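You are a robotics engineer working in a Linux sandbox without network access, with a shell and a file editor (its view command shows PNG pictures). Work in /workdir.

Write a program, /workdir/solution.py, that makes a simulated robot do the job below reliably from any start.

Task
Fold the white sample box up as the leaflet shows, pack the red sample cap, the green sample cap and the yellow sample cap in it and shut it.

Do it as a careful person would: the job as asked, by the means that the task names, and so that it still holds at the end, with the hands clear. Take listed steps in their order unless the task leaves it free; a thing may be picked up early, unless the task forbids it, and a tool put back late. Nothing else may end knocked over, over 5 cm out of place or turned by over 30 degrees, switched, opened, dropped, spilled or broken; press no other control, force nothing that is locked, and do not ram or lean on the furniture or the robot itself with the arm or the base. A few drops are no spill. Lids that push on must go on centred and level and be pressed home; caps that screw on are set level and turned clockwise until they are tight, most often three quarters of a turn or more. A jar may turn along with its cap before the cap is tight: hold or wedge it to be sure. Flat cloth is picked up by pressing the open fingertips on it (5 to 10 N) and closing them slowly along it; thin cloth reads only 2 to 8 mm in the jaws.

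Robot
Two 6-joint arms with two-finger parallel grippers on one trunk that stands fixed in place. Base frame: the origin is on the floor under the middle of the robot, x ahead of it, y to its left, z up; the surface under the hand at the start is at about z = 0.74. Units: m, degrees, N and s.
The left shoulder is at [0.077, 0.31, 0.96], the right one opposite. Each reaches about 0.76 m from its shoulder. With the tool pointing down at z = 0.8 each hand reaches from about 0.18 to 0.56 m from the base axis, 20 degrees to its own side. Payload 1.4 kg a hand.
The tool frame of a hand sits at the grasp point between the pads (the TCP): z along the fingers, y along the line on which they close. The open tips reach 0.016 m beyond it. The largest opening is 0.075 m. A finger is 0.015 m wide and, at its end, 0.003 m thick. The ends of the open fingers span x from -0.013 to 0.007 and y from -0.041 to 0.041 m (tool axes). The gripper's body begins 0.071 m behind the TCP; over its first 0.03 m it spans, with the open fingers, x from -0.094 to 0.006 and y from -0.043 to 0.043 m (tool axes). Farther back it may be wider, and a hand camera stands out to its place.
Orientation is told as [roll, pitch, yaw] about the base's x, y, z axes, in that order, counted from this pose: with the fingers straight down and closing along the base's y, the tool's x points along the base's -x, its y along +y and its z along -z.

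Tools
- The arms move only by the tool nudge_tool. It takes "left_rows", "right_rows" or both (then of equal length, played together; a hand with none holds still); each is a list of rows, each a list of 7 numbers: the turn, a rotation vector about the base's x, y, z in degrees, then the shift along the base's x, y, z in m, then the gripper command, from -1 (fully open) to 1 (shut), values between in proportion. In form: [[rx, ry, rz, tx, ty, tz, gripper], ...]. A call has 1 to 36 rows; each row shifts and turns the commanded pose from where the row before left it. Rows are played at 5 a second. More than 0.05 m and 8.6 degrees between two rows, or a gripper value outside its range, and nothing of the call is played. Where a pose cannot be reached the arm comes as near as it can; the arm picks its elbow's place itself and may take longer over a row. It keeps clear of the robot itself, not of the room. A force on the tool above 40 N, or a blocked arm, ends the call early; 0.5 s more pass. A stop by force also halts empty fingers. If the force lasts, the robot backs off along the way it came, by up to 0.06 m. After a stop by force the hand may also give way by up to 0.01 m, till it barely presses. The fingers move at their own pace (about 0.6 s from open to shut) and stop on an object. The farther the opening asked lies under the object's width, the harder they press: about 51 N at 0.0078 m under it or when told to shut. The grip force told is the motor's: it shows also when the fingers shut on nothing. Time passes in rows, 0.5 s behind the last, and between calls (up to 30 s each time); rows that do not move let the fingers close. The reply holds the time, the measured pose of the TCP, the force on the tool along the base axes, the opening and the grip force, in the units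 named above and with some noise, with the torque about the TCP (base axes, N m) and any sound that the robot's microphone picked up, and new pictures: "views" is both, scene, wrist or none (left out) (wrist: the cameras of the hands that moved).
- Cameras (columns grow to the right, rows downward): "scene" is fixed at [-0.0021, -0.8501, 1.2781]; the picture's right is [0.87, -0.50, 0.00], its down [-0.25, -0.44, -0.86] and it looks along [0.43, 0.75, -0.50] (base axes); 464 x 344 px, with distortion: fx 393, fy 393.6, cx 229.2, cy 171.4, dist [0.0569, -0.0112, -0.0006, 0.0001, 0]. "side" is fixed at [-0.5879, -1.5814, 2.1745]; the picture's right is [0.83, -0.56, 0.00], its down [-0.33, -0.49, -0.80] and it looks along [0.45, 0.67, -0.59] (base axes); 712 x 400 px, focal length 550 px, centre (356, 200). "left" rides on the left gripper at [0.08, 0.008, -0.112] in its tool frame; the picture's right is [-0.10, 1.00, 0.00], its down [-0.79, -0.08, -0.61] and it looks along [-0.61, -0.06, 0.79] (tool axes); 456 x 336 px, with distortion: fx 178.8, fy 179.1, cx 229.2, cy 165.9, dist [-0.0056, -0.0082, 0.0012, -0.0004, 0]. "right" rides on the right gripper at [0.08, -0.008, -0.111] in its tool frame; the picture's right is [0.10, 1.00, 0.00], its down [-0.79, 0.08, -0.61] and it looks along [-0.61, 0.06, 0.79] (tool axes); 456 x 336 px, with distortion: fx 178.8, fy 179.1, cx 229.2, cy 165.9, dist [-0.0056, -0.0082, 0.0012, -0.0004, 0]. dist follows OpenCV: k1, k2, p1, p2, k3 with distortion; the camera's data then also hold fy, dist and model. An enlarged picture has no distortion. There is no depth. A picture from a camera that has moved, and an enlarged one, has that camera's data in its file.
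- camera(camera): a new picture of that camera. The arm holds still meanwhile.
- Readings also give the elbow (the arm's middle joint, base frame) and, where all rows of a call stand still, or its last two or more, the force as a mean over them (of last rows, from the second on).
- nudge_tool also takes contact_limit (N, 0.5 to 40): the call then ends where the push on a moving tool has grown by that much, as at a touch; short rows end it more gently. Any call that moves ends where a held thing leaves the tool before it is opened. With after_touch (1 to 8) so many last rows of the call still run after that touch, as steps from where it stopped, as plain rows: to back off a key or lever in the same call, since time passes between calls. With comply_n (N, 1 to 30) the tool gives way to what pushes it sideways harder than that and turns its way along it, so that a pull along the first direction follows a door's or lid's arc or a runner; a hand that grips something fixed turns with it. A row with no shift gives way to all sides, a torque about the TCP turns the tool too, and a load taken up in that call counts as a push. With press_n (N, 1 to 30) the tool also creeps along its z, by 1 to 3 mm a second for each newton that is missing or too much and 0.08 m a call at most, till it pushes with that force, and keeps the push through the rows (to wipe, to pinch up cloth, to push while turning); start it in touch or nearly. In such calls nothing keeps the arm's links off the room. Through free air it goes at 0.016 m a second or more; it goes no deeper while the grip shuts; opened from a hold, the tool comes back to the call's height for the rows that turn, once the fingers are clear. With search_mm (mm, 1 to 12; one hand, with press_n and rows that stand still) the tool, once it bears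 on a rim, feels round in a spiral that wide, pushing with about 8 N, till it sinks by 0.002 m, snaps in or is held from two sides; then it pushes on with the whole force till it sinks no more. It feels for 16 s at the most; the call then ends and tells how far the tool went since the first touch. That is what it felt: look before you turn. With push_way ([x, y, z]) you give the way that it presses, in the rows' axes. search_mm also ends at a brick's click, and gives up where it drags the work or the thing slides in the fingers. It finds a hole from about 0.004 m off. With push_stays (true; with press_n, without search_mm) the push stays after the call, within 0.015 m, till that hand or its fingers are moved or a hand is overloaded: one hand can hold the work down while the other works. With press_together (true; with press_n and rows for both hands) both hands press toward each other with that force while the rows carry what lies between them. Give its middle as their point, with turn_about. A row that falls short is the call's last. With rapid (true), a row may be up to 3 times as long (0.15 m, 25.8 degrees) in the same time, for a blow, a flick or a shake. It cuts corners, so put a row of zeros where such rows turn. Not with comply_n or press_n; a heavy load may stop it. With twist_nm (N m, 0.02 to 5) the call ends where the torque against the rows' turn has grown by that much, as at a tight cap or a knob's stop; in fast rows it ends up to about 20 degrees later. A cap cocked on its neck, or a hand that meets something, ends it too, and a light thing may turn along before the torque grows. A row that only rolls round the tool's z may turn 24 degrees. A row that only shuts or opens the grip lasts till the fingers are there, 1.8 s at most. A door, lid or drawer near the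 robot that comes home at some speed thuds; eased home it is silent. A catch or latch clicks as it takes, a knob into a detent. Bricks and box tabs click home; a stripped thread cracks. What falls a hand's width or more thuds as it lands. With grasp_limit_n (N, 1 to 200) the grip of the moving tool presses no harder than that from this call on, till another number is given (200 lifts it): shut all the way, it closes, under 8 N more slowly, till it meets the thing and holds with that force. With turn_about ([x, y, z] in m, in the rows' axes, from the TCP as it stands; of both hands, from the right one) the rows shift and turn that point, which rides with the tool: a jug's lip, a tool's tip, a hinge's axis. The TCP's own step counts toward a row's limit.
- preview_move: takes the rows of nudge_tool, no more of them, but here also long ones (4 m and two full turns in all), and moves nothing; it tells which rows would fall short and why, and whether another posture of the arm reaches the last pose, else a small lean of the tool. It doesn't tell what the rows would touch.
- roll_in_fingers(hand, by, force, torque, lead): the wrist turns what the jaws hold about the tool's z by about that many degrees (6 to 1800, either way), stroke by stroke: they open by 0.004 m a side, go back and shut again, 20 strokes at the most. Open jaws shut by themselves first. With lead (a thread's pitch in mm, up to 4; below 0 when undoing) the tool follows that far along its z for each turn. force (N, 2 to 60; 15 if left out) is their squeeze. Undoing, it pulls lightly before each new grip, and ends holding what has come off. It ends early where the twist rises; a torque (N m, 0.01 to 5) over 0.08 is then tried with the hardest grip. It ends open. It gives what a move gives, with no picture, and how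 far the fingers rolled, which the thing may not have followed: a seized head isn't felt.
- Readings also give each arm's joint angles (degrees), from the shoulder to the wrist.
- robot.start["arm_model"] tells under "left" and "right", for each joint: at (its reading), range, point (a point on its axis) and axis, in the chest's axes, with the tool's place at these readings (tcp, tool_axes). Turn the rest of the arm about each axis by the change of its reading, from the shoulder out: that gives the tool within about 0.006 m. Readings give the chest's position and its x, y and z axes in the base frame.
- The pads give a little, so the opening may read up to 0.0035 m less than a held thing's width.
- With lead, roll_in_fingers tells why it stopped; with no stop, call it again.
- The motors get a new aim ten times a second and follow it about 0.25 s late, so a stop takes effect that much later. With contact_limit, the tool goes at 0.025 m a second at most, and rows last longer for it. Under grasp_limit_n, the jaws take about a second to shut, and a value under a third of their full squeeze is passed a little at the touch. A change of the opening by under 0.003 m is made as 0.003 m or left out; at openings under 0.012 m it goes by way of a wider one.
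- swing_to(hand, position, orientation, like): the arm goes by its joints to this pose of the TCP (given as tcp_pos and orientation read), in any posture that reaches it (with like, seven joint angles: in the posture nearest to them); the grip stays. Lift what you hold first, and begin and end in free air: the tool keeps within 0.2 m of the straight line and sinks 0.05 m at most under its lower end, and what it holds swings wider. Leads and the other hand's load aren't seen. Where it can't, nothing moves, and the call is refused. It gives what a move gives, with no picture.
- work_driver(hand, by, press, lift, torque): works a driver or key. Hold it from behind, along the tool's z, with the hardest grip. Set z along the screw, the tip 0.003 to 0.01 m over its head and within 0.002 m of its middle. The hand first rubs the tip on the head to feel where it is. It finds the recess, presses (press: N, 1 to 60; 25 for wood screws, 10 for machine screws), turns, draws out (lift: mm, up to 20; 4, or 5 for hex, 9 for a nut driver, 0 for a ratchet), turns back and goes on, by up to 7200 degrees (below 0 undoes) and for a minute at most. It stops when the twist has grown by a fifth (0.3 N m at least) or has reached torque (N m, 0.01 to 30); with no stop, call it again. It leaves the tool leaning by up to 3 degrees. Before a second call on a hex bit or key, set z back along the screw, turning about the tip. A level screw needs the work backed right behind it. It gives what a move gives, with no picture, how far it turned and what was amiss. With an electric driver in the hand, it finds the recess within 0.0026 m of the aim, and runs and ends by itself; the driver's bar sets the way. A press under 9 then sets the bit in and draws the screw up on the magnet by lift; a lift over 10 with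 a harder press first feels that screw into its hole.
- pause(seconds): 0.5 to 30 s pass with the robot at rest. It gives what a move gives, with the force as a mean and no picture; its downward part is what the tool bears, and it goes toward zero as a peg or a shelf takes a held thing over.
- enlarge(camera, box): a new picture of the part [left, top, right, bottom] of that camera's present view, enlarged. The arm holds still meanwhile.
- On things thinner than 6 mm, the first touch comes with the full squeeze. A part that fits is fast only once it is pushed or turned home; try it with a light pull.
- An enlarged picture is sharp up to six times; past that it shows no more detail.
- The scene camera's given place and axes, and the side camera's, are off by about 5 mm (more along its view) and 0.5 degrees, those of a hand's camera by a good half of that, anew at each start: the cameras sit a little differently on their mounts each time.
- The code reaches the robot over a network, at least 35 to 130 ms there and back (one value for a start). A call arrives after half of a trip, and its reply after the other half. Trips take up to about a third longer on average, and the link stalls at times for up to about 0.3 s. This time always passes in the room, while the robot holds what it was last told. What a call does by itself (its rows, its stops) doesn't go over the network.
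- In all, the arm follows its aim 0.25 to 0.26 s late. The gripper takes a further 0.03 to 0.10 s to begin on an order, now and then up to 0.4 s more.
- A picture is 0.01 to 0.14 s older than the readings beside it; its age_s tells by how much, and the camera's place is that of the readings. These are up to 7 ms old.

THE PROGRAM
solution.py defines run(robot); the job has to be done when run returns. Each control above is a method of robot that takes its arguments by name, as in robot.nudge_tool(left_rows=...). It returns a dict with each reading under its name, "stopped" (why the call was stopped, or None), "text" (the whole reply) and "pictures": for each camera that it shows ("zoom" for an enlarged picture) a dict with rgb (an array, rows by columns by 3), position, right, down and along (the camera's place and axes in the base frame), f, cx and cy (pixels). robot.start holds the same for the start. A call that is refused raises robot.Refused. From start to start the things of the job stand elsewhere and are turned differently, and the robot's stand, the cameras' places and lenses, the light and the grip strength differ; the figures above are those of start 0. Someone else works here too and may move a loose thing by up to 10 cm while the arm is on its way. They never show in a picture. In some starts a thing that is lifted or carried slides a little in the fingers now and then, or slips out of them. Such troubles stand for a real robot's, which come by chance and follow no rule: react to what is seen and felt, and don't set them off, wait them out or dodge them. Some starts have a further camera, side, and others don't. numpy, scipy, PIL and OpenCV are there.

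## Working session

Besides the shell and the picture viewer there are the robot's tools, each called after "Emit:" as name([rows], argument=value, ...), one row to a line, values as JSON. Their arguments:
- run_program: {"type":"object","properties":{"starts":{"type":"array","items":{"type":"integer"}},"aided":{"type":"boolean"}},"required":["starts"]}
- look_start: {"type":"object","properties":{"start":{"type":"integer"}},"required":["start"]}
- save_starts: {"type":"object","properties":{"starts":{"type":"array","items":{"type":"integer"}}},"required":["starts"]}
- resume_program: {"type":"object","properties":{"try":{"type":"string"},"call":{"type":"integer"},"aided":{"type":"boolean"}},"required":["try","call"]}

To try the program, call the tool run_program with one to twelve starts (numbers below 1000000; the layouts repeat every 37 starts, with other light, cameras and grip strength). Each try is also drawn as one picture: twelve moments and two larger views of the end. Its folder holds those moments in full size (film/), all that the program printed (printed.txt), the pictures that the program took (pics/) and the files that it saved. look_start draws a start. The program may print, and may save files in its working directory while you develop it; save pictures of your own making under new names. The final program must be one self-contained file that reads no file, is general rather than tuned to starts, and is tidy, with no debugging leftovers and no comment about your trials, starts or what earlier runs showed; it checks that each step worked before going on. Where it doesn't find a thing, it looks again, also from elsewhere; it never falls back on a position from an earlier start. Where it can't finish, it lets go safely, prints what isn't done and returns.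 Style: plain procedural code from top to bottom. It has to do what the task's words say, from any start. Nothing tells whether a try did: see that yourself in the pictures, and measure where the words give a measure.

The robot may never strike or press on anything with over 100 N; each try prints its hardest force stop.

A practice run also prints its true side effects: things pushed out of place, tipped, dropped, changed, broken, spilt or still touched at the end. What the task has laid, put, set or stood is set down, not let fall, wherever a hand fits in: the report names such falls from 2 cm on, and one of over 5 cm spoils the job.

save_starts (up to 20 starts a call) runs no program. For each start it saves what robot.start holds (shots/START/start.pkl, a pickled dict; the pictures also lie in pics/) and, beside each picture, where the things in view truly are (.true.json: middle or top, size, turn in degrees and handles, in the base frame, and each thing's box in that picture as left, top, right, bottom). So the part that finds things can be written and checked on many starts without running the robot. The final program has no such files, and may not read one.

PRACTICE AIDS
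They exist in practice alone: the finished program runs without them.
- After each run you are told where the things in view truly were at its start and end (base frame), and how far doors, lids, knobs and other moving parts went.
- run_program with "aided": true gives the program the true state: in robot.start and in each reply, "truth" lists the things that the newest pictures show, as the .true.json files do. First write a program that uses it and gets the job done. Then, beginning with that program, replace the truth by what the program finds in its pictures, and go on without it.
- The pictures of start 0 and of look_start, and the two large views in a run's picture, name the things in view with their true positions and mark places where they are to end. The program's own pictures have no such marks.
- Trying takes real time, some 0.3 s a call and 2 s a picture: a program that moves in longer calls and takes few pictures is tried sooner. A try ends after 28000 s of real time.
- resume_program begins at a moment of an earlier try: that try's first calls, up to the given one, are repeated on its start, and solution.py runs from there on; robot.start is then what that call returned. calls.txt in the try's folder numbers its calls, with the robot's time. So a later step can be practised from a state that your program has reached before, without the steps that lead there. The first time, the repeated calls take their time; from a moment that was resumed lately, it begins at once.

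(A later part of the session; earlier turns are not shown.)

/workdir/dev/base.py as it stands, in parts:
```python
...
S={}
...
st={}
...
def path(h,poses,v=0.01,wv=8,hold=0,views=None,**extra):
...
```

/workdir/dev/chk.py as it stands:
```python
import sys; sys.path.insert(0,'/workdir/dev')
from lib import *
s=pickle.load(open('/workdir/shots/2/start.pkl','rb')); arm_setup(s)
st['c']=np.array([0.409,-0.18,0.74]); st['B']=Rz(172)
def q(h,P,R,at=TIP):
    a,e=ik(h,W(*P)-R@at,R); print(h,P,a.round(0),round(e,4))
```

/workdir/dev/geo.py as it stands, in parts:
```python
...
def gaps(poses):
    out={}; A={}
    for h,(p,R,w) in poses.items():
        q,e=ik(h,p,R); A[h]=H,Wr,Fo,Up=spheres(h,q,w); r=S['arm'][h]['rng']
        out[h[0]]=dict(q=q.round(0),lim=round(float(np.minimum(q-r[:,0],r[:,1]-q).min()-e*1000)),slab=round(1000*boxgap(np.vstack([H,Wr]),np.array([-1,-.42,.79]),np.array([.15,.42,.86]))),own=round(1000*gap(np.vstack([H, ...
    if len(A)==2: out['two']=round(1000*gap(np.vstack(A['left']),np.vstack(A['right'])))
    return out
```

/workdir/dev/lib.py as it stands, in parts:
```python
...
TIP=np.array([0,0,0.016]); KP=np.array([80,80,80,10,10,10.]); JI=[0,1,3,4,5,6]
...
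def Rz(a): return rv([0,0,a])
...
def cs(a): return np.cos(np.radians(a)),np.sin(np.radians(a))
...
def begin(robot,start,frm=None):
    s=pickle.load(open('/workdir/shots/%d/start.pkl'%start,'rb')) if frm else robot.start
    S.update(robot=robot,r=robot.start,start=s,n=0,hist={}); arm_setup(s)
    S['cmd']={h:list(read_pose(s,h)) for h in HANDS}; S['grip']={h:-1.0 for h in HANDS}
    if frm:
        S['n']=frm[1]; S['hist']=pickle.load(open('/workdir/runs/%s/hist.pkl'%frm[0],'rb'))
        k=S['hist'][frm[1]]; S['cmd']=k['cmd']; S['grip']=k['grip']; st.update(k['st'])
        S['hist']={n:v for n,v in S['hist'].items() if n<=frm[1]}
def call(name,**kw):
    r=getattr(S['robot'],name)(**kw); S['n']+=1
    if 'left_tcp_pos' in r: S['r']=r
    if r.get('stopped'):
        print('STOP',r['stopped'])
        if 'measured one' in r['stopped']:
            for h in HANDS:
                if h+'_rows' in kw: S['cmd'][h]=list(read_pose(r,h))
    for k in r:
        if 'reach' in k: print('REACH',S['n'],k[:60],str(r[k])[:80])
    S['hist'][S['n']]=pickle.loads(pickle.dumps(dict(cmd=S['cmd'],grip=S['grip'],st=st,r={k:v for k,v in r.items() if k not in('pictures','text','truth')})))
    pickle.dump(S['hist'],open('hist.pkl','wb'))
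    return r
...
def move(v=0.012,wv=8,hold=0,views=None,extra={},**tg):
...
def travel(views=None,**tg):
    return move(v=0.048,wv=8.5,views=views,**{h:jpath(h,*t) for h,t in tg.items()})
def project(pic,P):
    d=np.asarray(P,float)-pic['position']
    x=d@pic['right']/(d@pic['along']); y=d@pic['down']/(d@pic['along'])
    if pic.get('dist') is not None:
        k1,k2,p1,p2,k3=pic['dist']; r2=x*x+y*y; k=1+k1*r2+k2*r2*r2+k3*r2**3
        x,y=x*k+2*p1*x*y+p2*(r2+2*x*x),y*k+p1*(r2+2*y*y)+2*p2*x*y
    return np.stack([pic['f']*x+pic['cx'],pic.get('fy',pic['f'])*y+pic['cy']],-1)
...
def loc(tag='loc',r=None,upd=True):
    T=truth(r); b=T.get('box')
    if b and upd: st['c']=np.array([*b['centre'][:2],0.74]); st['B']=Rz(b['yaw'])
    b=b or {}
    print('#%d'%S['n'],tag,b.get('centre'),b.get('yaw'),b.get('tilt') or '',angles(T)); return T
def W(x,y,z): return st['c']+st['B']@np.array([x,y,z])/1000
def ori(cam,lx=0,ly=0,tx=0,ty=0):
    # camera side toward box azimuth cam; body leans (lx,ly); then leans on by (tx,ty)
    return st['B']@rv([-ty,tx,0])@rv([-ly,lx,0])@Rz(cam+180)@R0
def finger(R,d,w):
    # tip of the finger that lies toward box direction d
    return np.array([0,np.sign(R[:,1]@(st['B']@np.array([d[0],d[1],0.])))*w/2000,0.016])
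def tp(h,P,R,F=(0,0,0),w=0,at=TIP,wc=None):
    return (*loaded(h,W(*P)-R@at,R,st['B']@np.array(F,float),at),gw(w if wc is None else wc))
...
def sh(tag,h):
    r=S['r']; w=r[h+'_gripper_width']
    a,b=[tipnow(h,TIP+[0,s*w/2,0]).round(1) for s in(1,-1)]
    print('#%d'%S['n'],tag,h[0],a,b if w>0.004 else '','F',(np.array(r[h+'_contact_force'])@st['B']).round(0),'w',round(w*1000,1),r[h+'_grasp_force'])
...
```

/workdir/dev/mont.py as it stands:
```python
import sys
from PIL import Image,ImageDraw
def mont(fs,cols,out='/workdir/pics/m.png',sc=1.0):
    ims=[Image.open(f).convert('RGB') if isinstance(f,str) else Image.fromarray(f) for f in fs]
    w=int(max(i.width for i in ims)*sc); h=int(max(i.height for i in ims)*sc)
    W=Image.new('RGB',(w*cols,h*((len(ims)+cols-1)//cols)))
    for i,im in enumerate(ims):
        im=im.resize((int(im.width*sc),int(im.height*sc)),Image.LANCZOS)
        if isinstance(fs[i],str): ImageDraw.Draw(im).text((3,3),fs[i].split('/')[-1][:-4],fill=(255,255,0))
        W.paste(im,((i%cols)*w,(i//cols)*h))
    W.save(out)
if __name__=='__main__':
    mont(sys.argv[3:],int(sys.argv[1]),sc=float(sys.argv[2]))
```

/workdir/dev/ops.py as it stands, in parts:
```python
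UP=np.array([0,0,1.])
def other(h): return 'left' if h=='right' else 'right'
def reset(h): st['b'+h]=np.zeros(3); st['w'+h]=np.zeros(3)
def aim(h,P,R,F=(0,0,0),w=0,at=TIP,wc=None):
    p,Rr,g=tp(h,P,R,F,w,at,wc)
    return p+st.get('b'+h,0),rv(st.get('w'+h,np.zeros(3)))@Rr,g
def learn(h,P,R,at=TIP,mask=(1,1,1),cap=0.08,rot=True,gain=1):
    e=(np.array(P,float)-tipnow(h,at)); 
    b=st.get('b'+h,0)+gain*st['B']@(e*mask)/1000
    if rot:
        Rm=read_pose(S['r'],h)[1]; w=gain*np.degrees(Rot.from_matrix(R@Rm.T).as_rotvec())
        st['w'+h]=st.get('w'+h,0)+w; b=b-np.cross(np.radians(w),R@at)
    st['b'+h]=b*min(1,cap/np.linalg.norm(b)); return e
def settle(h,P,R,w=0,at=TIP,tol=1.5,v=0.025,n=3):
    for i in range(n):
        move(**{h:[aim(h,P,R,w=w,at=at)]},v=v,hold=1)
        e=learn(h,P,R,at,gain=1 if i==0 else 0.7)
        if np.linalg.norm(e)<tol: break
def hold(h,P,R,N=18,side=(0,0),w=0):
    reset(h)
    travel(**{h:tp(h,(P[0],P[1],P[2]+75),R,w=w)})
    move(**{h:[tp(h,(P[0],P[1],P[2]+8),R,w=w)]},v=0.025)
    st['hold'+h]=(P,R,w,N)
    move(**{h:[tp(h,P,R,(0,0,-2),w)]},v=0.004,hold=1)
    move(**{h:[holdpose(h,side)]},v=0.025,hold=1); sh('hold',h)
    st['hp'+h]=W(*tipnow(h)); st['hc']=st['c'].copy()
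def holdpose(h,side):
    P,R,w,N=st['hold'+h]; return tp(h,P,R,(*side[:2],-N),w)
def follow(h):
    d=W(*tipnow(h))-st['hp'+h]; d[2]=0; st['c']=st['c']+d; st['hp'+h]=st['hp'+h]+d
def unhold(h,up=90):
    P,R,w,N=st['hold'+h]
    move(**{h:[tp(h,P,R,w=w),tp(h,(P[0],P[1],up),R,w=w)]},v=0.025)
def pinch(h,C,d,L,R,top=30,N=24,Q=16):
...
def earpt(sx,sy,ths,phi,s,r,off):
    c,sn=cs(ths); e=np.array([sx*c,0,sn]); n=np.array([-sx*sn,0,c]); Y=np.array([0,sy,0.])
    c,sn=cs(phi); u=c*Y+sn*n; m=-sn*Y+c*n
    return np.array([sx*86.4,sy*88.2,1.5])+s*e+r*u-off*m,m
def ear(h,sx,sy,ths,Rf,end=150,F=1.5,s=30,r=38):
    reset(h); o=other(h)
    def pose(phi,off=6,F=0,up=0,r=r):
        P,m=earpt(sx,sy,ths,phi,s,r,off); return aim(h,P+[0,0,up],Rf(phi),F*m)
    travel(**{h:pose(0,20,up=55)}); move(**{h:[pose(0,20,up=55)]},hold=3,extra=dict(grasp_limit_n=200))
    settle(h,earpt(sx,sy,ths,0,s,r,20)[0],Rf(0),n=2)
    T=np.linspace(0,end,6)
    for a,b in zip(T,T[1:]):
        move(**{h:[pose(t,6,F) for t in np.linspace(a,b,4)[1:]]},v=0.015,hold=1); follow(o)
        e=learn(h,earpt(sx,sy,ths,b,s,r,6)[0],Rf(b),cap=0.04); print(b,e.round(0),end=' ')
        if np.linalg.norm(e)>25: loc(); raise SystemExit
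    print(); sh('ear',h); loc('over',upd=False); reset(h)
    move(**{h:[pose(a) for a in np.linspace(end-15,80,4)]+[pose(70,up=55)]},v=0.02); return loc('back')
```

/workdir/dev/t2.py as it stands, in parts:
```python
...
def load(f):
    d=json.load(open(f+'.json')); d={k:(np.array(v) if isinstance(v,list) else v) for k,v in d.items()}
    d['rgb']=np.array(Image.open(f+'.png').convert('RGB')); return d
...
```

Emit:
resume_program(try="026_start2", call=33, aided=true)

```text
start 2: the program ran to its end; ended at 124 s after 44 calls; force stops 0; side effects: sample carton is still touched; sample carton right side is still touched; sample carton right back ear is still touched; picture: runs/028_start2/film.png
truly, at the start (base frame, m): white sample box middle [0.409, -0.18, 0.741], turned 172.0 degrees; red sample cap middle [0.278, 0.177, 0.753], turned 145.0 degrees; white sample box inside top [0.409, -0.182, 0.743], turned 172.0 degrees; green sample cap middle [0.496, 0.147, 0.753], turned 28.0 degrees; yellow sample cap middle [0.381, 0.129, 0.753], turned 1.0 degrees; white sample box right side middle [0.298, -0.164, 0.741], turned to 0.0 degrees (shut 90.0, open 0.0); white sample box right front ear middle [0.315, -0.048, 0.741], turned to -0.0 degrees (shut 90.0, open 0.0); white sample box front wall middle [0.426, -0.064, 0.741], turned to -0.0 degrees (shut 90.0, open 0.0); white sample box right back ear middle [0.282, -0.28, 0.741], turned to 0.0 degrees (shut 90.0, open 0.0); purple paste jar middle [0.235, 0.345, 0.759], turned -90.0 degrees; white sample box inner wall middle [0.434, -0.007, 0.741], turned to 0.0 degrees (shut 90.0, open 0.0); white sample box wall top middle [0.43, -0.035, 0.741], turned to -0.0 degrees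 (shut 90.0, open 0.0); white sample box back wall middle [0.393, -0.296, 0.741], turned to -0.0 degrees (shut 90.0, open 0.0); white sample box left side middle [0.52, -0.196, 0.741], turned to 0.0 degrees (shut 90.0, open 0.0); teal box middle [0.42, 0.43, 0.767], turned -90.0 degrees; white sample box left front ear middle [0.537, -0.08, 0.741], turned to -0.0 degrees (shut 90.0, open 0.0)
truly, at the end (base frame, m): white sample box middle [0.372, -0.179, 0.742], turned 171.0 degrees; red sample cap middle [0.278, 0.177, 0.753], turned 145.0 degrees; white sample box inside top [0.372, -0.181, 0.744], turned 171.0 degrees; green sample cap middle [0.496, 0.147, 0.753], turned 28.0 degrees; yellow sample cap middle [0.381, 0.129, 0.753], turned 1.0 degrees; white sample box right back ear middle [0.28, -0.282, 0.766], turned to 11.1 degrees (shut 90.0, open 0.0); white sample box front wall middle [0.391, -0.063, 0.742], turned to 0.6 degrees (shut 90.0, open 0.0); white sample box wall top middle [0.395, -0.035, 0.742], turned to 0.0 degrees (shut 90.0, open 0.0); white sample box back wall middle [0.354, -0.295, 0.742], turned to -1.8 degrees (shut 90.0, open 0.0); white sample box left side middle [0.463, -0.194, 0.767], turned to 76.8 degrees (shut 90.0, open 0.0); white sample box right side middle [0.294, -0.167, 0.767], turned to 106.1 degrees (shut 90.0, open 0.0); white sample box left front ear middle [0.49, -0.08, 0.764], turned to -17.1 degrees (shut 90.0, open 0.0); white sample box right front ear middle [0.311, -0.05, 0.766], turned to -2.8 degrees (shut 90.0, open 0.0); white sample box inner wall middle [0.4, -0.007, 0.742], turned to 0.0 degrees (shut 90.0, open 0.0); white sample box right lid wing middle [0.235, -0.393, 0.742], turned to 0.0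 degrees (shut 90.0, open 0.0); white sample box lid middle [0.336, -0.406, 0.741], turned to 1.4 degrees (shut 90.0, open 0.0)
truly, parts that move: white sample box right side turns from 90 (shut) to 0 (open) degrees: 0 at the start, 0 to 108.7 on the way, 106.1 at the end; white sample box right front ear turns from 90 (shut) to 0 (open) degrees: -0 at the start, -2.8 to -0 on the way, -2.8 at the end; white sample box front wall turns from 90 (shut) to 0 (open) degrees: -0 at the start, -0 to 0.6 on the way, 0.6 at the end; white sample box right back ear turns from 90 (shut) to 0 (open) degrees: 0 at the start, -2.8 to 11.5 on the way, 11.1 at the end; white sample box inner wall turns from 90 (shut) to 0 (open) degrees: 0 at the start, 0 to 0 on the way, 0 at the end; white sample box wall top turns from 90 (shut) to 0 (open) degrees: -0 at the start, -0 to -0 on the way, 0 at the end; white sample box back wall turns from 90 (shut) to 0 (open) degrees: -0 at the start, -2.5 to -0 on the way, -1.8 at the end; white sample box left side turns from 90 (shut) to 0 (open) degrees: 0 at the start, 0 to 145.3 on the way, 76.8 at the end
#34 loc [0.405, -0.181, 0.741] 173.0  ls=17 rfe=-3 rs=73 rbe=-3
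#39 hold l [ 11.  -48.8   1.4]  F [ 1. -4. 19.] w 0.0 40.6
#43 pre r [-55.5  45.3   9.7] [-130.    45.5    1.4] F [-4.  1.  1.] w 74.9 1.9
50 [-6. -4.  8.] 75 [-8. -3.  2.] 95 [-2. -3.  3.] 115 [ 6. -2. -1.] 135 [12. -2. -6.] 
#49 plow r [27.2 48.4 34.8] [-47.3  48.5  27. ] F [-4. -1. 10.] w 74.9 1.9
#50 over [0.405, -0.181, 0.741] 173.0  ls=141 lbe=-12 rs=73 rfe=-3 lfe=-12 rbe=-3
#51 plow r [33.4 49.3 31.9] [-40.9  49.5  22.7] F [-5. -1. 12.] w 74.9 2.3
#52 over [0.405, -0.181, 0.741] 173.0  ls=145 lbe=-24 rs=73 rfe=-3 lfe=-24 rbe=-3
STOP stopped in row 4 (right hand): the arm was blocked (hand on something outside); the commanded pose is now the measured one
#53 plow r [ 8.1 41.8 30. ] [-66.4  40.7  27.1] F [-1. -1.  3.] w 74.5 0.7
#54 over [0.394, -0.18, 0.742] 172.0  ls=112 lbe=-17 rs=73 lfe=-17 rfe=-3 rbe=-3
#56 back [0.372, -0.179, 0.741] 171.0  ls=82 lbe=-17 lfe=-17 rfe=-3 rs=73 rbe=-3
30.0 [-5. -2.  3.] 60.0 [ 5.  8. -0.] 90.0 [ 6.  1. -0.] 120.0 [ 9.  1. -4.] 150.0 [ 4. -3. -2.] 
#65 ear r [-70.8  60.8  37. ]  F [ 0. -0.  0.] w 0.0 43.8
#66 over [0.372, -0.179, 0.741] 171.0  ls=77 lbe=-19 lfe=-17 rfe=-3 rs=73 rbe=-3
#68 back [0.372, -0.179, 0.741] 171.0  ls=77 lfe=-17 lbe=-19 rfe=-3 rs=73 rbe=-3
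30.0 [-1.  1.  0.] 60.0 [-14.  -7.   1.] 90.0 [-17.  -7.   3.] 120.0 [-18. -20.   3.] #77 loc [0.372, -0.179, 0.742] 171.0  rbe=11 bw=-2 ls=77 rs=106 lfe=-17 rfe=-3 l=1
```

```bash
cd /workdir; python3 - <<'EOF'
s=open('dev/ops.py').read()
i=s.index('def ear(')
s=s[:i]+'''def ear(h,sx,sy,ths,R,end=155,F=1.3,s=28,r=44,give=12):
    reset(h); o=other(h)
    def pt(phi,off=7): return earpt(sx,sy,ths+give*cs(phi)[0]*np.clip(phi/15,0,1),phi,s,r,off)
    def pose(phi,off=7,F=0,up=0):
        P,m=pt(phi,off); return aim(h,P+[0,0,up],R,F*m)
    travel(**{h:pose(0,25,up=55)}); move(**{h:[pose(0,25,up=55)]},hold=3,extra=dict(grasp_limit_n=200))
    settle(h,pt(0,25)[0],R,n=2)
    T=np.linspace(0,end,6)
    for a,b in zip(T,T[1:]):
        move(**{h:[pose(t,7,F) for t in np.linspace(a,b,4)[1:]]},v=0.015,hold=1); follow(o)
        e=learn(h,pt(b)[0],R,cap=0.04); loc('%d %s'%(b,e.round(0)),upd=False)
        if np.linalg.norm(e)>25: raise SystemExit
    sh('ear',h); reset(h)
    move(**{h:[pose(a) for a in np.linspace(end-15,70,4)]+[pose(60,up=55)]},v=0.02); return loc('back')
'''
open('dev/ops.py','w').write(s)
EOF
cat > dev/e10.py <<'EOF'
def run(robot):
    begin(robot,2,('027_start2',54))
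    ear('right',-1,1,73,ori(295,0,20))
    ear('right',1,1,73,ori(295,0,20))
EOF
cat dev/lib.py dev/ops.py dev/e10.py > solution.py
cat > dev/t5.py <<'EOF'
exec(open('/workdir/dev/chk.py').read()); exec(open('/workdir/dev/geo.py').read()); exec(open('/workdir/dev/ops.py').read())
RH=ori(0,14,-20); H=(W(5,-45,3)-RH@TIP,RH,0)
for sx in(-1,1):
  for phi in(0,80,155):
    R=ori(295,0,20); P=earpt(sx,1,73,phi,28,44,7)[0]
    print(sx,phi,P.round(0),gaps({'right':(W(*P)-R@TIP,R,0),'left':H}))
EOF
python3 dev/t5.py | sed 's/array//g' | cut -c1-260
```

```text
-1 0 [-101.  132.   26.] {'r': {'q': ([-16.,  54.,  77.,  52.,  70.,  56.]), 'lim': 36, 'slab': 295, 'own': 180}, 'l': {'q': ([46., 62., 64., 31., 83., 40.]), 'lim': 56, 'slab': 129, 'own': 180}, 'two': 121}
-1 80 [-54. 103.  41.] {'r': {'q': ([-13.,  42.,  96.,  44.,  70.,  60.]), 'lim': 44, 'slab': 253, 'own': 180}, 'l': {'q': ([46., 62., 64., 31., 83., 40.]), 'lim': 56, 'slab': 129, 'own': 180}, 'two': 92}
-1 155 [-71.  51.  36.] {'r': {'q': ([-6., 45., 92., 42., 70., 67.]), 'lim': 46, 'slab': 277, 'own': 180}, 'l': {'q': ([46., 62., 64., 31., 83., 40.]), 'lim': 56, 'slab': 129, 'own': 180}, 'two': 39}
1 0 [101. 132.  26.] {'r': {'q': ([-23.,  22., 137.,  26.,  71.,  49.]), 'lim': 38, 'slab': 95, 'own': 133}, 'l': {'q': ([46., 62., 64., 31., 83., 40.]), 'lim': 56, 'slab': 129, 'own': 180}, 'two': 167}
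1 80 [ 54. 103.  41.] {'r': {'q': ([-15.,  25., 127.,  31.,  70.,  58.]), 'lim': 48, 'slab': 146, 'own': 160}, 'l': {'q': ([46., 62., 64., 31., 83., 40.]), 'lim': 56, 'slab': 129, 'own': 180}, 'two': 139}
1 155 [71. 51. 36.] {'r': {'q': ([ -5.,  22., 133.,  23.,  70.,  69.]), 'lim': 42, 'slab': 137, 'own': 148}, 'l': {'q': ([46., 62., 64., 31., 83., 40.]), 'lim': 56, 'slab': 129, 'own': 180}, 'two': 100}
```

Emit:
resume_program(try="027_start2", call=54, aided=true)

```text
start 2: the program ran to its end; ended at 129 s after 31 calls; force stops 0; side effects: sample carton is still touched; picture: runs/029_start2/film.png
truly, at the start (base frame, m): white sample box middle [0.409, -0.18, 0.741], turned 172.0 degrees; red sample cap middle [0.278, 0.177, 0.753], turned 145.0 degrees; white sample box inside top [0.409, -0.182, 0.743], turned 172.0 degrees; green sample cap middle [0.496, 0.147, 0.753], turned 28.0 degrees; yellow sample cap middle [0.381, 0.129, 0.753], turned 1.0 degrees; white sample box right side middle [0.298, -0.164, 0.741], turned to 0.0 degrees (shut 90.0, open 0.0); white sample box right front ear middle [0.315, -0.048, 0.741], turned to -0.0 degrees (shut 90.0, open 0.0); white sample box front wall middle [0.426, -0.064, 0.741], turned to -0.0 degrees (shut 90.0, open 0.0); white sample box right back ear middle [0.282, -0.28, 0.741], turned to 0.0 degrees (shut 90.0, open 0.0); purple paste jar middle [0.235, 0.345, 0.759], turned -90.0 degrees; white sample box inner wall middle [0.434, -0.007, 0.741], turned to 0.0 degrees (shut 90.0, open 0.0); white sample box wall top middle [0.43, -0.035, 0.741], turned to -0.0 degrees (shut 90.0, open 0.0); white sample box back wall middle [0.393, -0.296, 0.741], turned to -0.0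 degrees (shut 90.0, open 0.0); white sample box left side middle [0.52, -0.196, 0.741], turned to 0.0 degrees (shut 90.0, open 0.0); teal box middle [0.42, 0.43, 0.767], turned -90.0 degrees; white sample box left front ear middle [0.537, -0.08, 0.741], turned to -0.0 degrees (shut 90.0, open 0.0)
truly, at the end (base frame, m): white sample box middle [0.404, -0.181, 0.741], turned 173.0 degrees; red sample cap middle [0.278, 0.177, 0.753], turned 145.0 degrees; white sample box inside top [0.404, -0.183, 0.743], turned 173.0 degrees; green sample cap middle [0.496, 0.147, 0.753], turned 28.0 degrees; yellow sample cap middle [0.381, 0.129, 0.753], turned 1.0 degrees; white sample box front wall middle [0.419, -0.065, 0.742], turned to 0.0 degrees (shut 90.0, open 0.0); white sample box right back ear middle [0.321, -0.266, 0.777], turned to 78.7 degrees (shut 90.0, open 0.0); white sample box wall top middle [0.422, -0.036, 0.742], turned to -0.0 degrees (shut 90.0, open 0.0); white sample box right side middle [0.307, -0.17, 0.764], turned to 62.9 degrees (shut 90.0, open 0.0); white sample box right front ear middle [0.32, -0.053, 0.764], turned to -2.8 degrees (shut 90.0, open 0.0); white sample box inner wall middle [0.425, -0.008, 0.742], turned to -0.0 degrees (shut 90.0, open 0.0); white sample box back wall middle [0.39, -0.298, 0.741], turned to 0.0 degrees (shut 90.0, open 0.0); white sample box left side middle [0.501, -0.193, 0.765], turned to 64.7 degrees (shut 90.0, open 0.0); white sample box left front ear middle [0.516, -0.076, 0.764], turned to -1.2 degrees (shut 90.0, open 0.0); white sample box left back ear middle [0.465, -0.284, 0.776], turned to 77.5 degrees (shut 90.0, open 0.0); white sample box right lid wing middle [0.275, -0.4, 0.742], turned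 to 0.0 degrees (shut 90.0, open 0.0)
truly, parts that move: white sample box right side turns from 90 (shut) to 0 (open) degrees: 0 at the start, 0 to 81.8 on the way, 62.9 at the end; white sample box right front ear turns from 90 (shut) to 0 (open) degrees: -0 at the start, -2.8 to -0 on the way, -2.8 at the end; white sample box front wall turns from 90 (shut) to 0 (open) degrees: -0 at the start, -0 to -0 on the way, 0 at the end; white sample box right back ear turns from 90 (shut) to 0 (open) degrees: 0 at the start, -2.8 to 152.2 on the way, 78.7 at the end; white sample box inner wall turns from 90 (shut) to 0 (open) degrees: 0 at the start, 0 to 0 on the way, -0 at the end; white sample box wall top turns from 90 (shut) to 0 (open) degrees: -0 at the start, -0 to -0 on the way, -0 at the end; white sample box back wall turns from 90 (shut) to 0 (open) degrees: -0 at the start, -0 to -0 on the way, 0 at the end; white sample box left side turns from 90 (shut) to 0 (open) degrees: 0 at the start, 0 to 135.6 on the way, 64.7 at the end
#60 31 [-1.  3.  5.] [0.404, -0.181, 0.741] 173.0  lbe=33 rs=73 rfe=-3 ls=82 lfe=-1
#62 62 [-2. -2. -2.] [0.404, -0.181, 0.741] 173.0  lbe=61 rs=73 rfe=-3 ls=81 lfe=-1
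#64 93 [ 1. -0.  2.] [0.404, -0.181, 0.741] 173.0  lbe=94 rs=73 rfe=-3 ls=76 lfe=-1
#66 124 [ 5. -1. -4.] [0.404, -0.181, 0.741] 173.0  lbe=122 ls=66 rs=73 rfe=-3 lfe=-1 rbe=-3
#68 155 [ 2. -2. -1.] [0.404, -0.181, 0.741] 173.0  lbe=150 ls=65 rs=73 rfe=-3 lfe=-1 rbe=-3
#68 ear r [-79.3  53.3  39.1]  F [2. 1. 0.] w 0.0 44.2
#70 back [0.404, -0.181, 0.741] 173.0  lbe=78 rs=73 rfe=-3 ls=65 lfe=-1
#75 31 [0. 1. 0.] [0.404, -0.181, 0.741] 173.0  rbe=33 rs=82 rfe=-3 ls=65 lfe=-1
#77 62 [-2. -0.  1.] [0.404, -0.181, 0.741] 173.0  rbe=60 rs=81 rfe=-3 ls=65 lfe=-1
#79 93 [ 0. -0. -0.] [0.404, -0.181, 0.741] 173.0  rbe=93 rs=73 rfe=-3 ls=65 lbe=78 lfe=-1
#81 124 [-3.  0.  2.] [0.404, -0.181, 0.741] 173.0  rbe=125 rs=66 rfe=-3 ls=65 lfe=-1 lbe=78
#83 155 [-2. -2. -0.] [0.404, -0.181, 0.741] 173.0  rbe=152 rs=63 rfe=-3 ls=65 lfe=-1 lbe=78
#83 ear r [79.4 53.  38. ]  F [-1. -1.  0.] w 0.0 43.3
#85 back [0.404, -0.181, 0.741] 173.0  rbe=79 rs=63 rfe=-3 ls=65 lfe=-1 lbe=78
```

```bash
cd /workdir; cat >> dev/ops.py <<'EOF'
def front(h,cam=0,lam=55,ly=0,k=1.0):
    o=other(h); reset(h); d=(0,1)
    def R(l): return ori(cam,ly,0,0,-l)
    def pose(y,z,l,w,Fy=0,Fz=0,wc=None): return aim(h,(0,y,z),R(l),(0,k*Fy,k*Fz),w,finger(R(l),d,w),wc)
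    def go(L,tag):
        y,z,l,w,Fy,Fz=L[-1][:6]
        move(**{h:[pose(*x) for x in L],o:[holdpose(o,(0,-0.8*Fy))]},v=0.015,wv=5,hold=1); follow(o)
        e=learn(h,(0,y,z),R(l),finger(R(l),d,w),cap=0.05); loc('%s %s F%s'%(tag,e.round(0),(np.array(S['r'][h+'_contact_force'])@st['B']).round(0)),upd=False)
        if np.linalg.norm(e)>25: raise SystemExit
    travel(**{h:pose(-215,50,lam,0)}); move(**{h:[pose(-215,50,lam,0)]},hold=3,extra=dict(grasp_limit_n=200))
    settle(h,(0,-210,4),R(lam),n=2)
    def arc(t,r=88): c,s=cs(t); return (-91.6-r*c-3*s,4+(r-3)*s,lam,0,2.6*s,2.6*c)
    go([(-188,4,lam,0,1,0),arc(10),arc(20),arc(30)],'a30')
    go([arc(t) for t in(45,60,75,90)],'a90')
    go([(-80,89,lam,20,3,-1),(-66,84,lam,50,4,-3)],'r45')
    go([(-54,72,42,54,3,-5.5),(-50,55,25,49,1,-6)],'r90')
    go([(-52,42,12,44,2,-5.5),(-58,29,4,37,4,-4.5)],'r135')
    go([(-70,24,0,24,6,-2),(-81,22,0,13,7,0)],'r180')
    r=move(**{h:[pose(-81,22,0,10,7,0,0)]},hold=3); print(r['text'][-300:]); sh('squeeze',h); loc(upd=False)
    reset(h); move(**{h:[pose(-74,22,0,28),pose(-74,90,0,28)],o:[holdpose(o,(0,0))]},v=0.02); loc('done')
EOF
cat > dev/e10.py <<'EOF'
def run(robot):
    begin(robot,2,('029_start2',85))
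    unhold('left',90); travel(left=tp('left',(-60,-150,100),ori(65,0,-20)))
    hold('right',(0,30,3),ori(0,0,20),18)
    ear('left',-1,-1,65,ori(65,0,-20))
    ear('left',1,-1,63,ori(65,0,-20))
    pinch('left',(0,-146),(0,-1),51,ori(0,10,0),top=38); loc('pinched')
    front('left',0)
EOF
sed -i "s/; loc('%d %s'%(b,e.round(0)),upd=False)/; print(e.round(0),end='')/" dev/ops.py
cat dev/lib.py dev/ops.py dev/e10.py > solution.py
cat > dev/t5.py <<'EOF'
exec(open('/workdir/dev/chk.py').read()); exec(open('/workdir/dev/geo.py').read()); exec(open('/workdir/dev/ops.py').read())
RH=ori(0,0,20); H=(W(0,30,3)-RH@TIP,RH,0)
def g(P,R,w=0):
    G=gaps({'left':(W(*P)-R@TIP,R,w),'right':H}); print(np.round(P),G['l'],G['two'])
for sx in(-1,1):
  for phi in(0,80,155): g(earpt(sx,-1,65,phi,28,44,7)[0],ori(65,0,-20))
g((0,-165,0),ori(0,10,0),75); g((0,-155,20),ori(0,10,0,0,38),60); g((0,-200,4),ori(0,0,0,0,-55)); g((0,-90,88),ori(0,0,0,0,-55)); g((0,-87,22),ori(0),20)
EOF
python3 dev/t5.py | sed 's/array//g' | cut -c1-260
```

```text
[-105. -132.   24.] {'q': ([28., 91.,  5., 77., 71., 86.]), 'lim': -24, 'slab': 302, 'own': 180} 132
[ -60. -103.   45.] {'q': ([33., 76., 29., 66., 72., 91.]), 'lim': 22, 'slab': 283, 'own': 180} 115
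[-76. -51.  37.] {'q': ([37., 89.,  5., 76., 73., 95.]), 'lim': -28, 'slab': 265, 'own': 180} 83
[ 105. -132.   24.] {'q': ([ 39.,  38., 109.,  22.,  73.,  97.]), 'lim': 21, 'slab': 126, 'own': 180} 155
[  60. -103.   45.] {'q': ([39., 45., 91., 34., 73., 98.]), 'lim': 20, 'slab': 171, 'own': 180} 127
[ 76. -51.  37.] {'q': ([ 46.,  48.,  86.,  33.,  74., 105.]), 'lim': 13, 'slab': 148, 'own': 180} 81
[   0 -165    0] {'q': ([40., 61., 63., 47., 95., 31.]), 'lim': 41, 'slab': 152, 'own': 180} 124
[   0 -155   20] {'q': ([ 50.,  91.,   6.,  88., 124.,  45.]), 'lim': -50, 'slab': 121, 'own': 141} 37
[   0 -200    4] {'q': ([18., 62., 82., 22., 36., 17.]), 'lim': 34, 'slab': 194, 'own': 180} 225
[  0 -90  88] {'q': ([30., 54., 77., 20., 41., 36.]), 'lim': 39, 'slab': 184, 'own': 180} 108
[  0 -87  22] {'q': ([45., 88.,  5., 86., 90., 37.]), 'lim': -35, 'slab': 141, 'own': 123} 84
```

```bash
cd /workdir; cat > dev/t6.py <<'EOF'
import sys; sys.path.insert(0,'/workdir/dev')
from lib import *
from mont import mont
ims=[]
xs=np.arange(0.95,0.1,-0.004); ys=np.arange(0.6,-0.75,-0.004)
X,Y=np.meshgrid(xs,ys,indexing='ij'); P=np.stack([X,Y,X*0+0.74],-1)
a,b=int(sys.argv[1]),int(sys.argv[2])
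for i in range(a,b):
    s=pickle.load(open('/workdir/shots/%d/start.pkl'%i,'rb')); pic=s['pictures']['side']
    u=project(pic,P).astype(np.float32); im=cv2.remap(np.ascontiguousarray(pic['rgb']),u[...,0],u[...,1],cv2.INTER_LINEAR)
    for x in(0.2,0.4,0.6,0.8):
        for y in(-0.6,-0.4,-0.2,0,0.2,0.4): cv2.circle(im,(int((0.6-y)/0.004),int((0.95-x)/0.004)),1+(y==0),(0,255,0),-1)
    cv2.putText(im,str(i),(2,14),0,0.5,(255,255,0),1); ims.append(im)
mont(ims,5)
EOF
python3 dev/t6.py 0 37; python3 -c "
from PIL import Image; print(Image.open('/workdir/pics/m.png').size)"
```

```text
(1690, 1704)
```

View /workdir/pics/m.png

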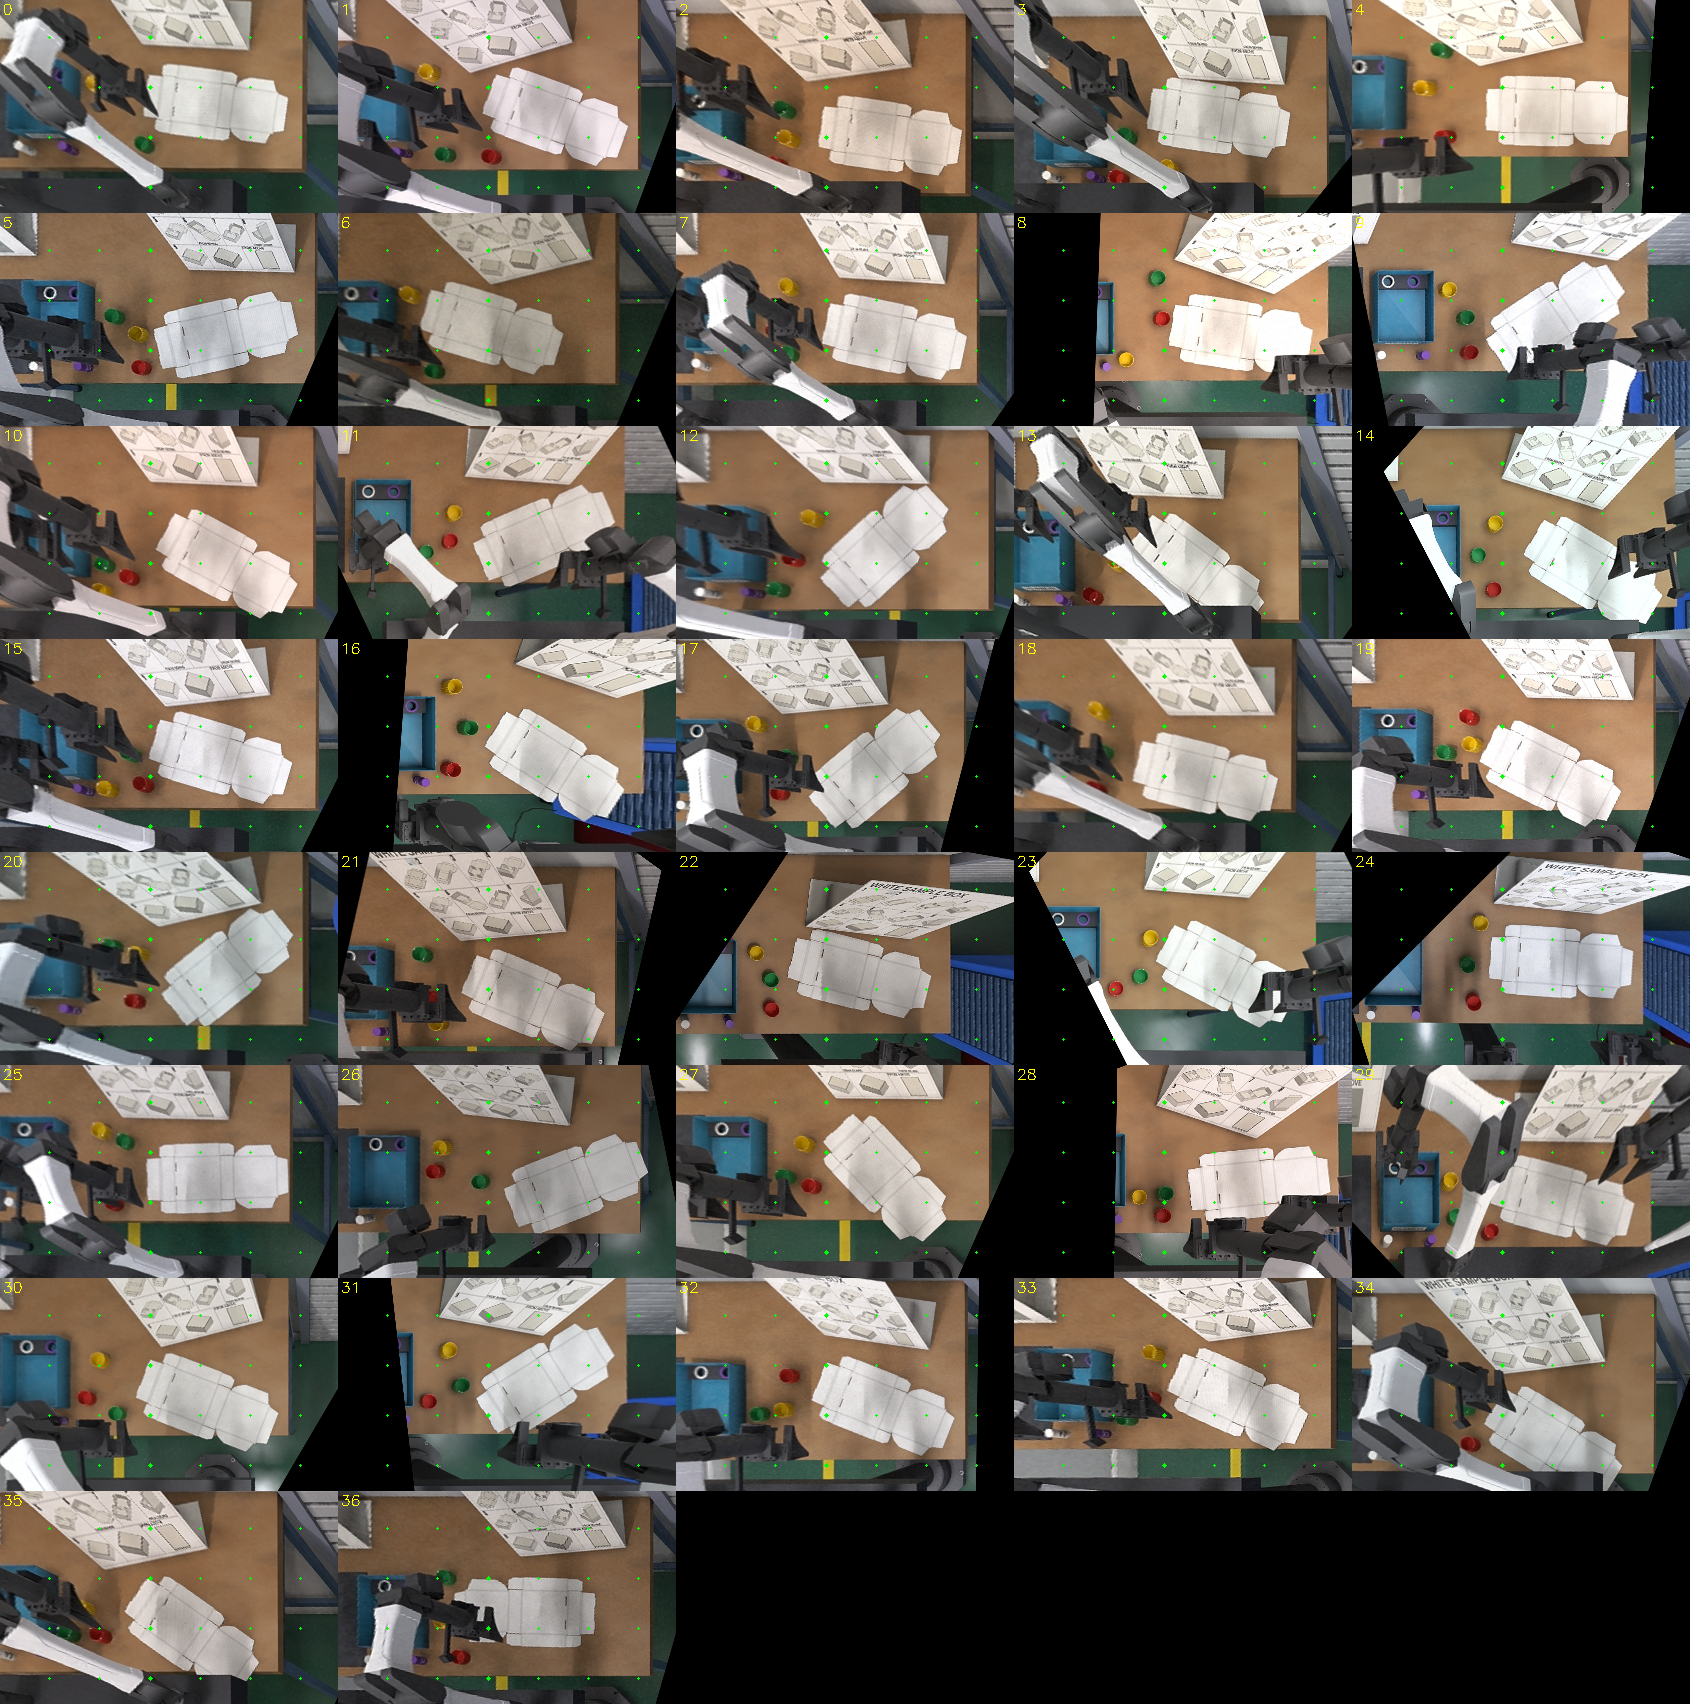

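```bash
cd /workdir; python3 - <<'EOF'
s=open('dev/ops.py').read()
i=s.index('def front(')
s=s[:i]+'''def drag(h,P,Rf,c1,yaw1,N=10):
    hold(h,P,Rf(),N,w=70); c0=st['c'].copy(); y0=np.degrees(np.arctan2(st['B'][1,0],st['B'][0,0])); dy=(yaw1-y0+180)%360-180
    p0=W(*P); st['c']=np.array([*c1,0.74]); st['B']=Rz(yaw1); D=W(*P)-p0; F=0.35*N*D/np.linalg.norm(D); L=[]
    for t in np.linspace(0,1,6):
        st['c']=c0+t*(np.array([*c1,0.74])-c0); st['B']=Rz(y0+t*dy); L.append(tp(h,P,Rf(),F@st['B']-N*UP,70))
    move(**{h:L},v=0.012,wv=3,hold=1)
    st['hold'+h]=(P,Rf(),70,N); sh('dragged',h)
    move(**{h:[holdpose(h,(0,0))]},v=0.012,hold=1); unhold(h); loc('drag')
def plowfront(h,R,z0=3,L=104,w=60):
    C=np.array([0,-91.6,0.]); d=np.array([0,-1.,0]); o=other(h); at=finger(R,d,w); reset(h)
    def pt(x,z): return C+x*d+z*UP
    def pose(x,z,F=(0,0,0)): return aim(h,pt(x,z),R,F,w,at)
    travel(**{h:pose(L+10,50)})
    settle(h,pt(L+9,z0),R,w,at,v=0.012,n=2)
    move(**{h:[pose(L,z0,-4*d)],o:[holdpose(o,3*d)]},v=0.012,hold=1); sh('pre',h); follow(o)
    def arc(th):
        c,s=cs(th); n=-s*d+c*UP; e=c*d+s*UP
        return L*c,L*s-np.interp(th,[7,45,100],[10,12,25]),2.4*n*min(1,(th-7)/15)-e*np.interp(th,[20,60],[4,0])
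    T=[7,35,65,95]
    for a,b in zip(T,T[1:]):
        P=[pose(*arc(t)) for t in np.linspace(a,b,5)[1:]]; x,z,F=arc(b)
        move(**{h:P,o:[holdpose(o,-0.8*F)]},v=0.02,hold=1); follow(o)
        e=learn(h,pt(x,z),R,at,cap=0.03); loc('%d %s'%(b,e.round(0)),upd=False)
    reset(h); move(**{h:[pose(70,75),pose(90,75),pose(95,110)],o:[holdpose(o,(0,0))]},v=0.02); return loc('back')
def front(h,cam=0,lam=50,lx=0,k=1.0):
    o=other(h); reset(h); d=(0,1)
    def R(l): return ori(cam,lx,0,0,-l)
    def pose(y,z,l,w,Fy=0,Fz=0,wc=None): return aim(h,(0,y,z),R(l),(0,k*Fy,k*Fz),w,finger(R(l),d,w),wc)
    def go(L,tag):
        y,z,l,w,Fy,Fz=L[-1][:6]
        move(**{h:[pose(*x) for x in L],o:[holdpose(o,(0,-0.8*Fy))]},v=0.015,wv=5,hold=1); follow(o)
        e=learn(h,(0,y,z),R(l),finger(R(l),d,w),cap=0.05); loc('%s %s F%s'%(tag,e.round(0),(np.array(S['r'][h+'_contact_force'])@st['B']).round(0)),upd=False)
        if np.linalg.norm(e)>25: raise SystemExit
    travel(**{h:pose(-200,105,lam,0)}); move(**{h:[pose(-200,105,lam,0)]},hold=3,extra=dict(grasp_limit_n=200))
    settle(h,(0,-185,55),R(lam),n=1)
    def arc(t,r=85): c,s=cs(t); return (-91.6-r*c-3*s,4+(r-3)*s,lam,0,2.6*s,2.6*c)
    go([arc(t) for t in(45,60,75,90)],'a90')
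    go([(-80,89,lam,20,3,-1),(-66,84,lam,46,4,-3)],'r45')
    go([(-54,72,40,53,3,-5.5),(-50,55,25,49,1,-6)],'r90')
    go([(-52,42,12,44,2,-5.5),(-58,29,4,37,4,-4.5)],'r135')
    go([(-70,24,0,24,6,-2),(-81,22,0,13,7,0)],'r180')
    r=move(**{h:[pose(-81,22,0,10,7,0,0)]},hold=3); sh('squeeze',h); loc(upd=False)
    reset(h); move(**{h:[pose(-74,22,0,28),pose(-74,90,0,28)],o:[holdpose(o,(0,0))]},v=0.02); loc('done')
'''
open('dev/ops.py','w').write(s)
s=open('dev/lib.py').read()
s=s.replace("        if 'reach' in k:","        if 'sound' in k or 'heard' in k: print('SOUND',S['n'],r[k])\n        if 'reach' in k:")
open('dev/lib.py','w').write(s)
EOF
cat > dev/e10.py <<'EOF'
def run(robot):
    begin(robot,2,('029_start2',85))
    unhold('left',90); travel(left=tp('left',(0,-230,120),ori(65,0,-20)))
    drag('right',(0,10,3),lambda:ori(0,0,0),(0.365,-0.125),184)
    pinch('right',(0,-146),(0,-1),51,ori(0,0,0),top=38); loc('pinched')
    move(right=[tp('right',(0,-100,110),ori(0,0,20))],v=0.03)
    hold('right',(0,30,3),ori(0,0,20),18)
    ear('left',-1,-1,65,ori(55,15,-25))
    ear('left',1,-1,63,ori(55,0,-20))
    plowfront('left',ori(0,10,0,0,-12))
    front('left',0,lx=15)
EOF
cat dev/lib.py dev/ops.py dev/e10.py > solution.py
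cat > dev/t5.py <<'EOF'
exec(open('/workdir/dev/chk.py').read()); exec(open('/workdir/dev/geo.py').read()); exec(open('/workdir/dev/ops.py').read())
st['c']=np.array([0.365,-0.125,0.74]); st['B']=Rz(184)
RH=ori(0,0,20); H=(W(0,30,3)-RH@TIP,RH,0)
def g(P,R,w=0):
    G=gaps({'left':(W(*P)-R@TIP,R,w),'right':H}); print(np.round(P),G['l'],G['two'])
for phi in(0,155): g(earpt(-1,-1,65,phi,28,44,7)[0],ori(55,15,-25)); g(earpt(1,-1,65,phi,28,44,7)[0],ori(55,0,-20))
g((0,-55,85),ori(0,10,0,0,-12),60); g((0,-185,55),ori(0,15,0,0,-50)); g((0,-90,88),ori(0,15,0,0,-50)); g((0,-87,22),ori(0,15),20)
print(gaps({'right':(W(0,-165,0)-ori(0)@TIP,ori(0),75)}),gaps({'right':H}))
EOF
python3 dev/t5.py | sed 's/array//g' | cut -c1-260; grep -o "heard[^.]*\|sound[^.]*" -r runs/0*/printed.txt | head -3
```

```text
[-105. -132.   24.] {'q': ([ 25.,  42., 105.,   7.,  76.,  88.]), 'lim': 30, 'slab': 208, 'own': 180} 132
[ 105. -132.   24.] {'q': ([ 44.,  24., 135.,   6.,  77., 105.]), 'lim': 13, 'slab': 58, 'own': 145} 165
[-76. -51.  37.] {'q': ([37., 44., 98., 10., 81., 98.]), 'lim': 20, 'slab': 188, 'own': 180} 73
[ 76. -51.  37.] {'q': ([ 49.,  34., 113.,  17.,  78., 110.]), 'lim': 8, 'slab': 93, 'own': 177} 89
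[  0 -55  85] {'q': ([47., 41., 81., 42., 90., 52.]), 'lim': 46, 'slab': 108, 'own': 180} 41
[   0 -185   55] {'q': ([ 19.,  26., 142., -28.,  55.,  44.]), 'lim': 33, 'slab': 55, 'own': 127} 206
[  0 -90  88] {'q': ([ 34.,  26., 130., -23.,  65.,  56.]), 'lim': 45, 'slab': 70, 'own': 154} 108
[  0 -87  22] {'q': ([ 49.,  47.,  84.,  39., 102.,  52.]), 'lim': 49, 'slab': 69, 'own': 180} 59
{'r': {'q': ([45., 60., 67., 54., 90., 41.]), 'lim': 34, 'slab': 96, 'own': 180}} {'r': {'q': ([ 14.,  38., 111.,  28.,  70.,  10.]), 'lim': 60, 'slab': 112, 'own': 173}}
```

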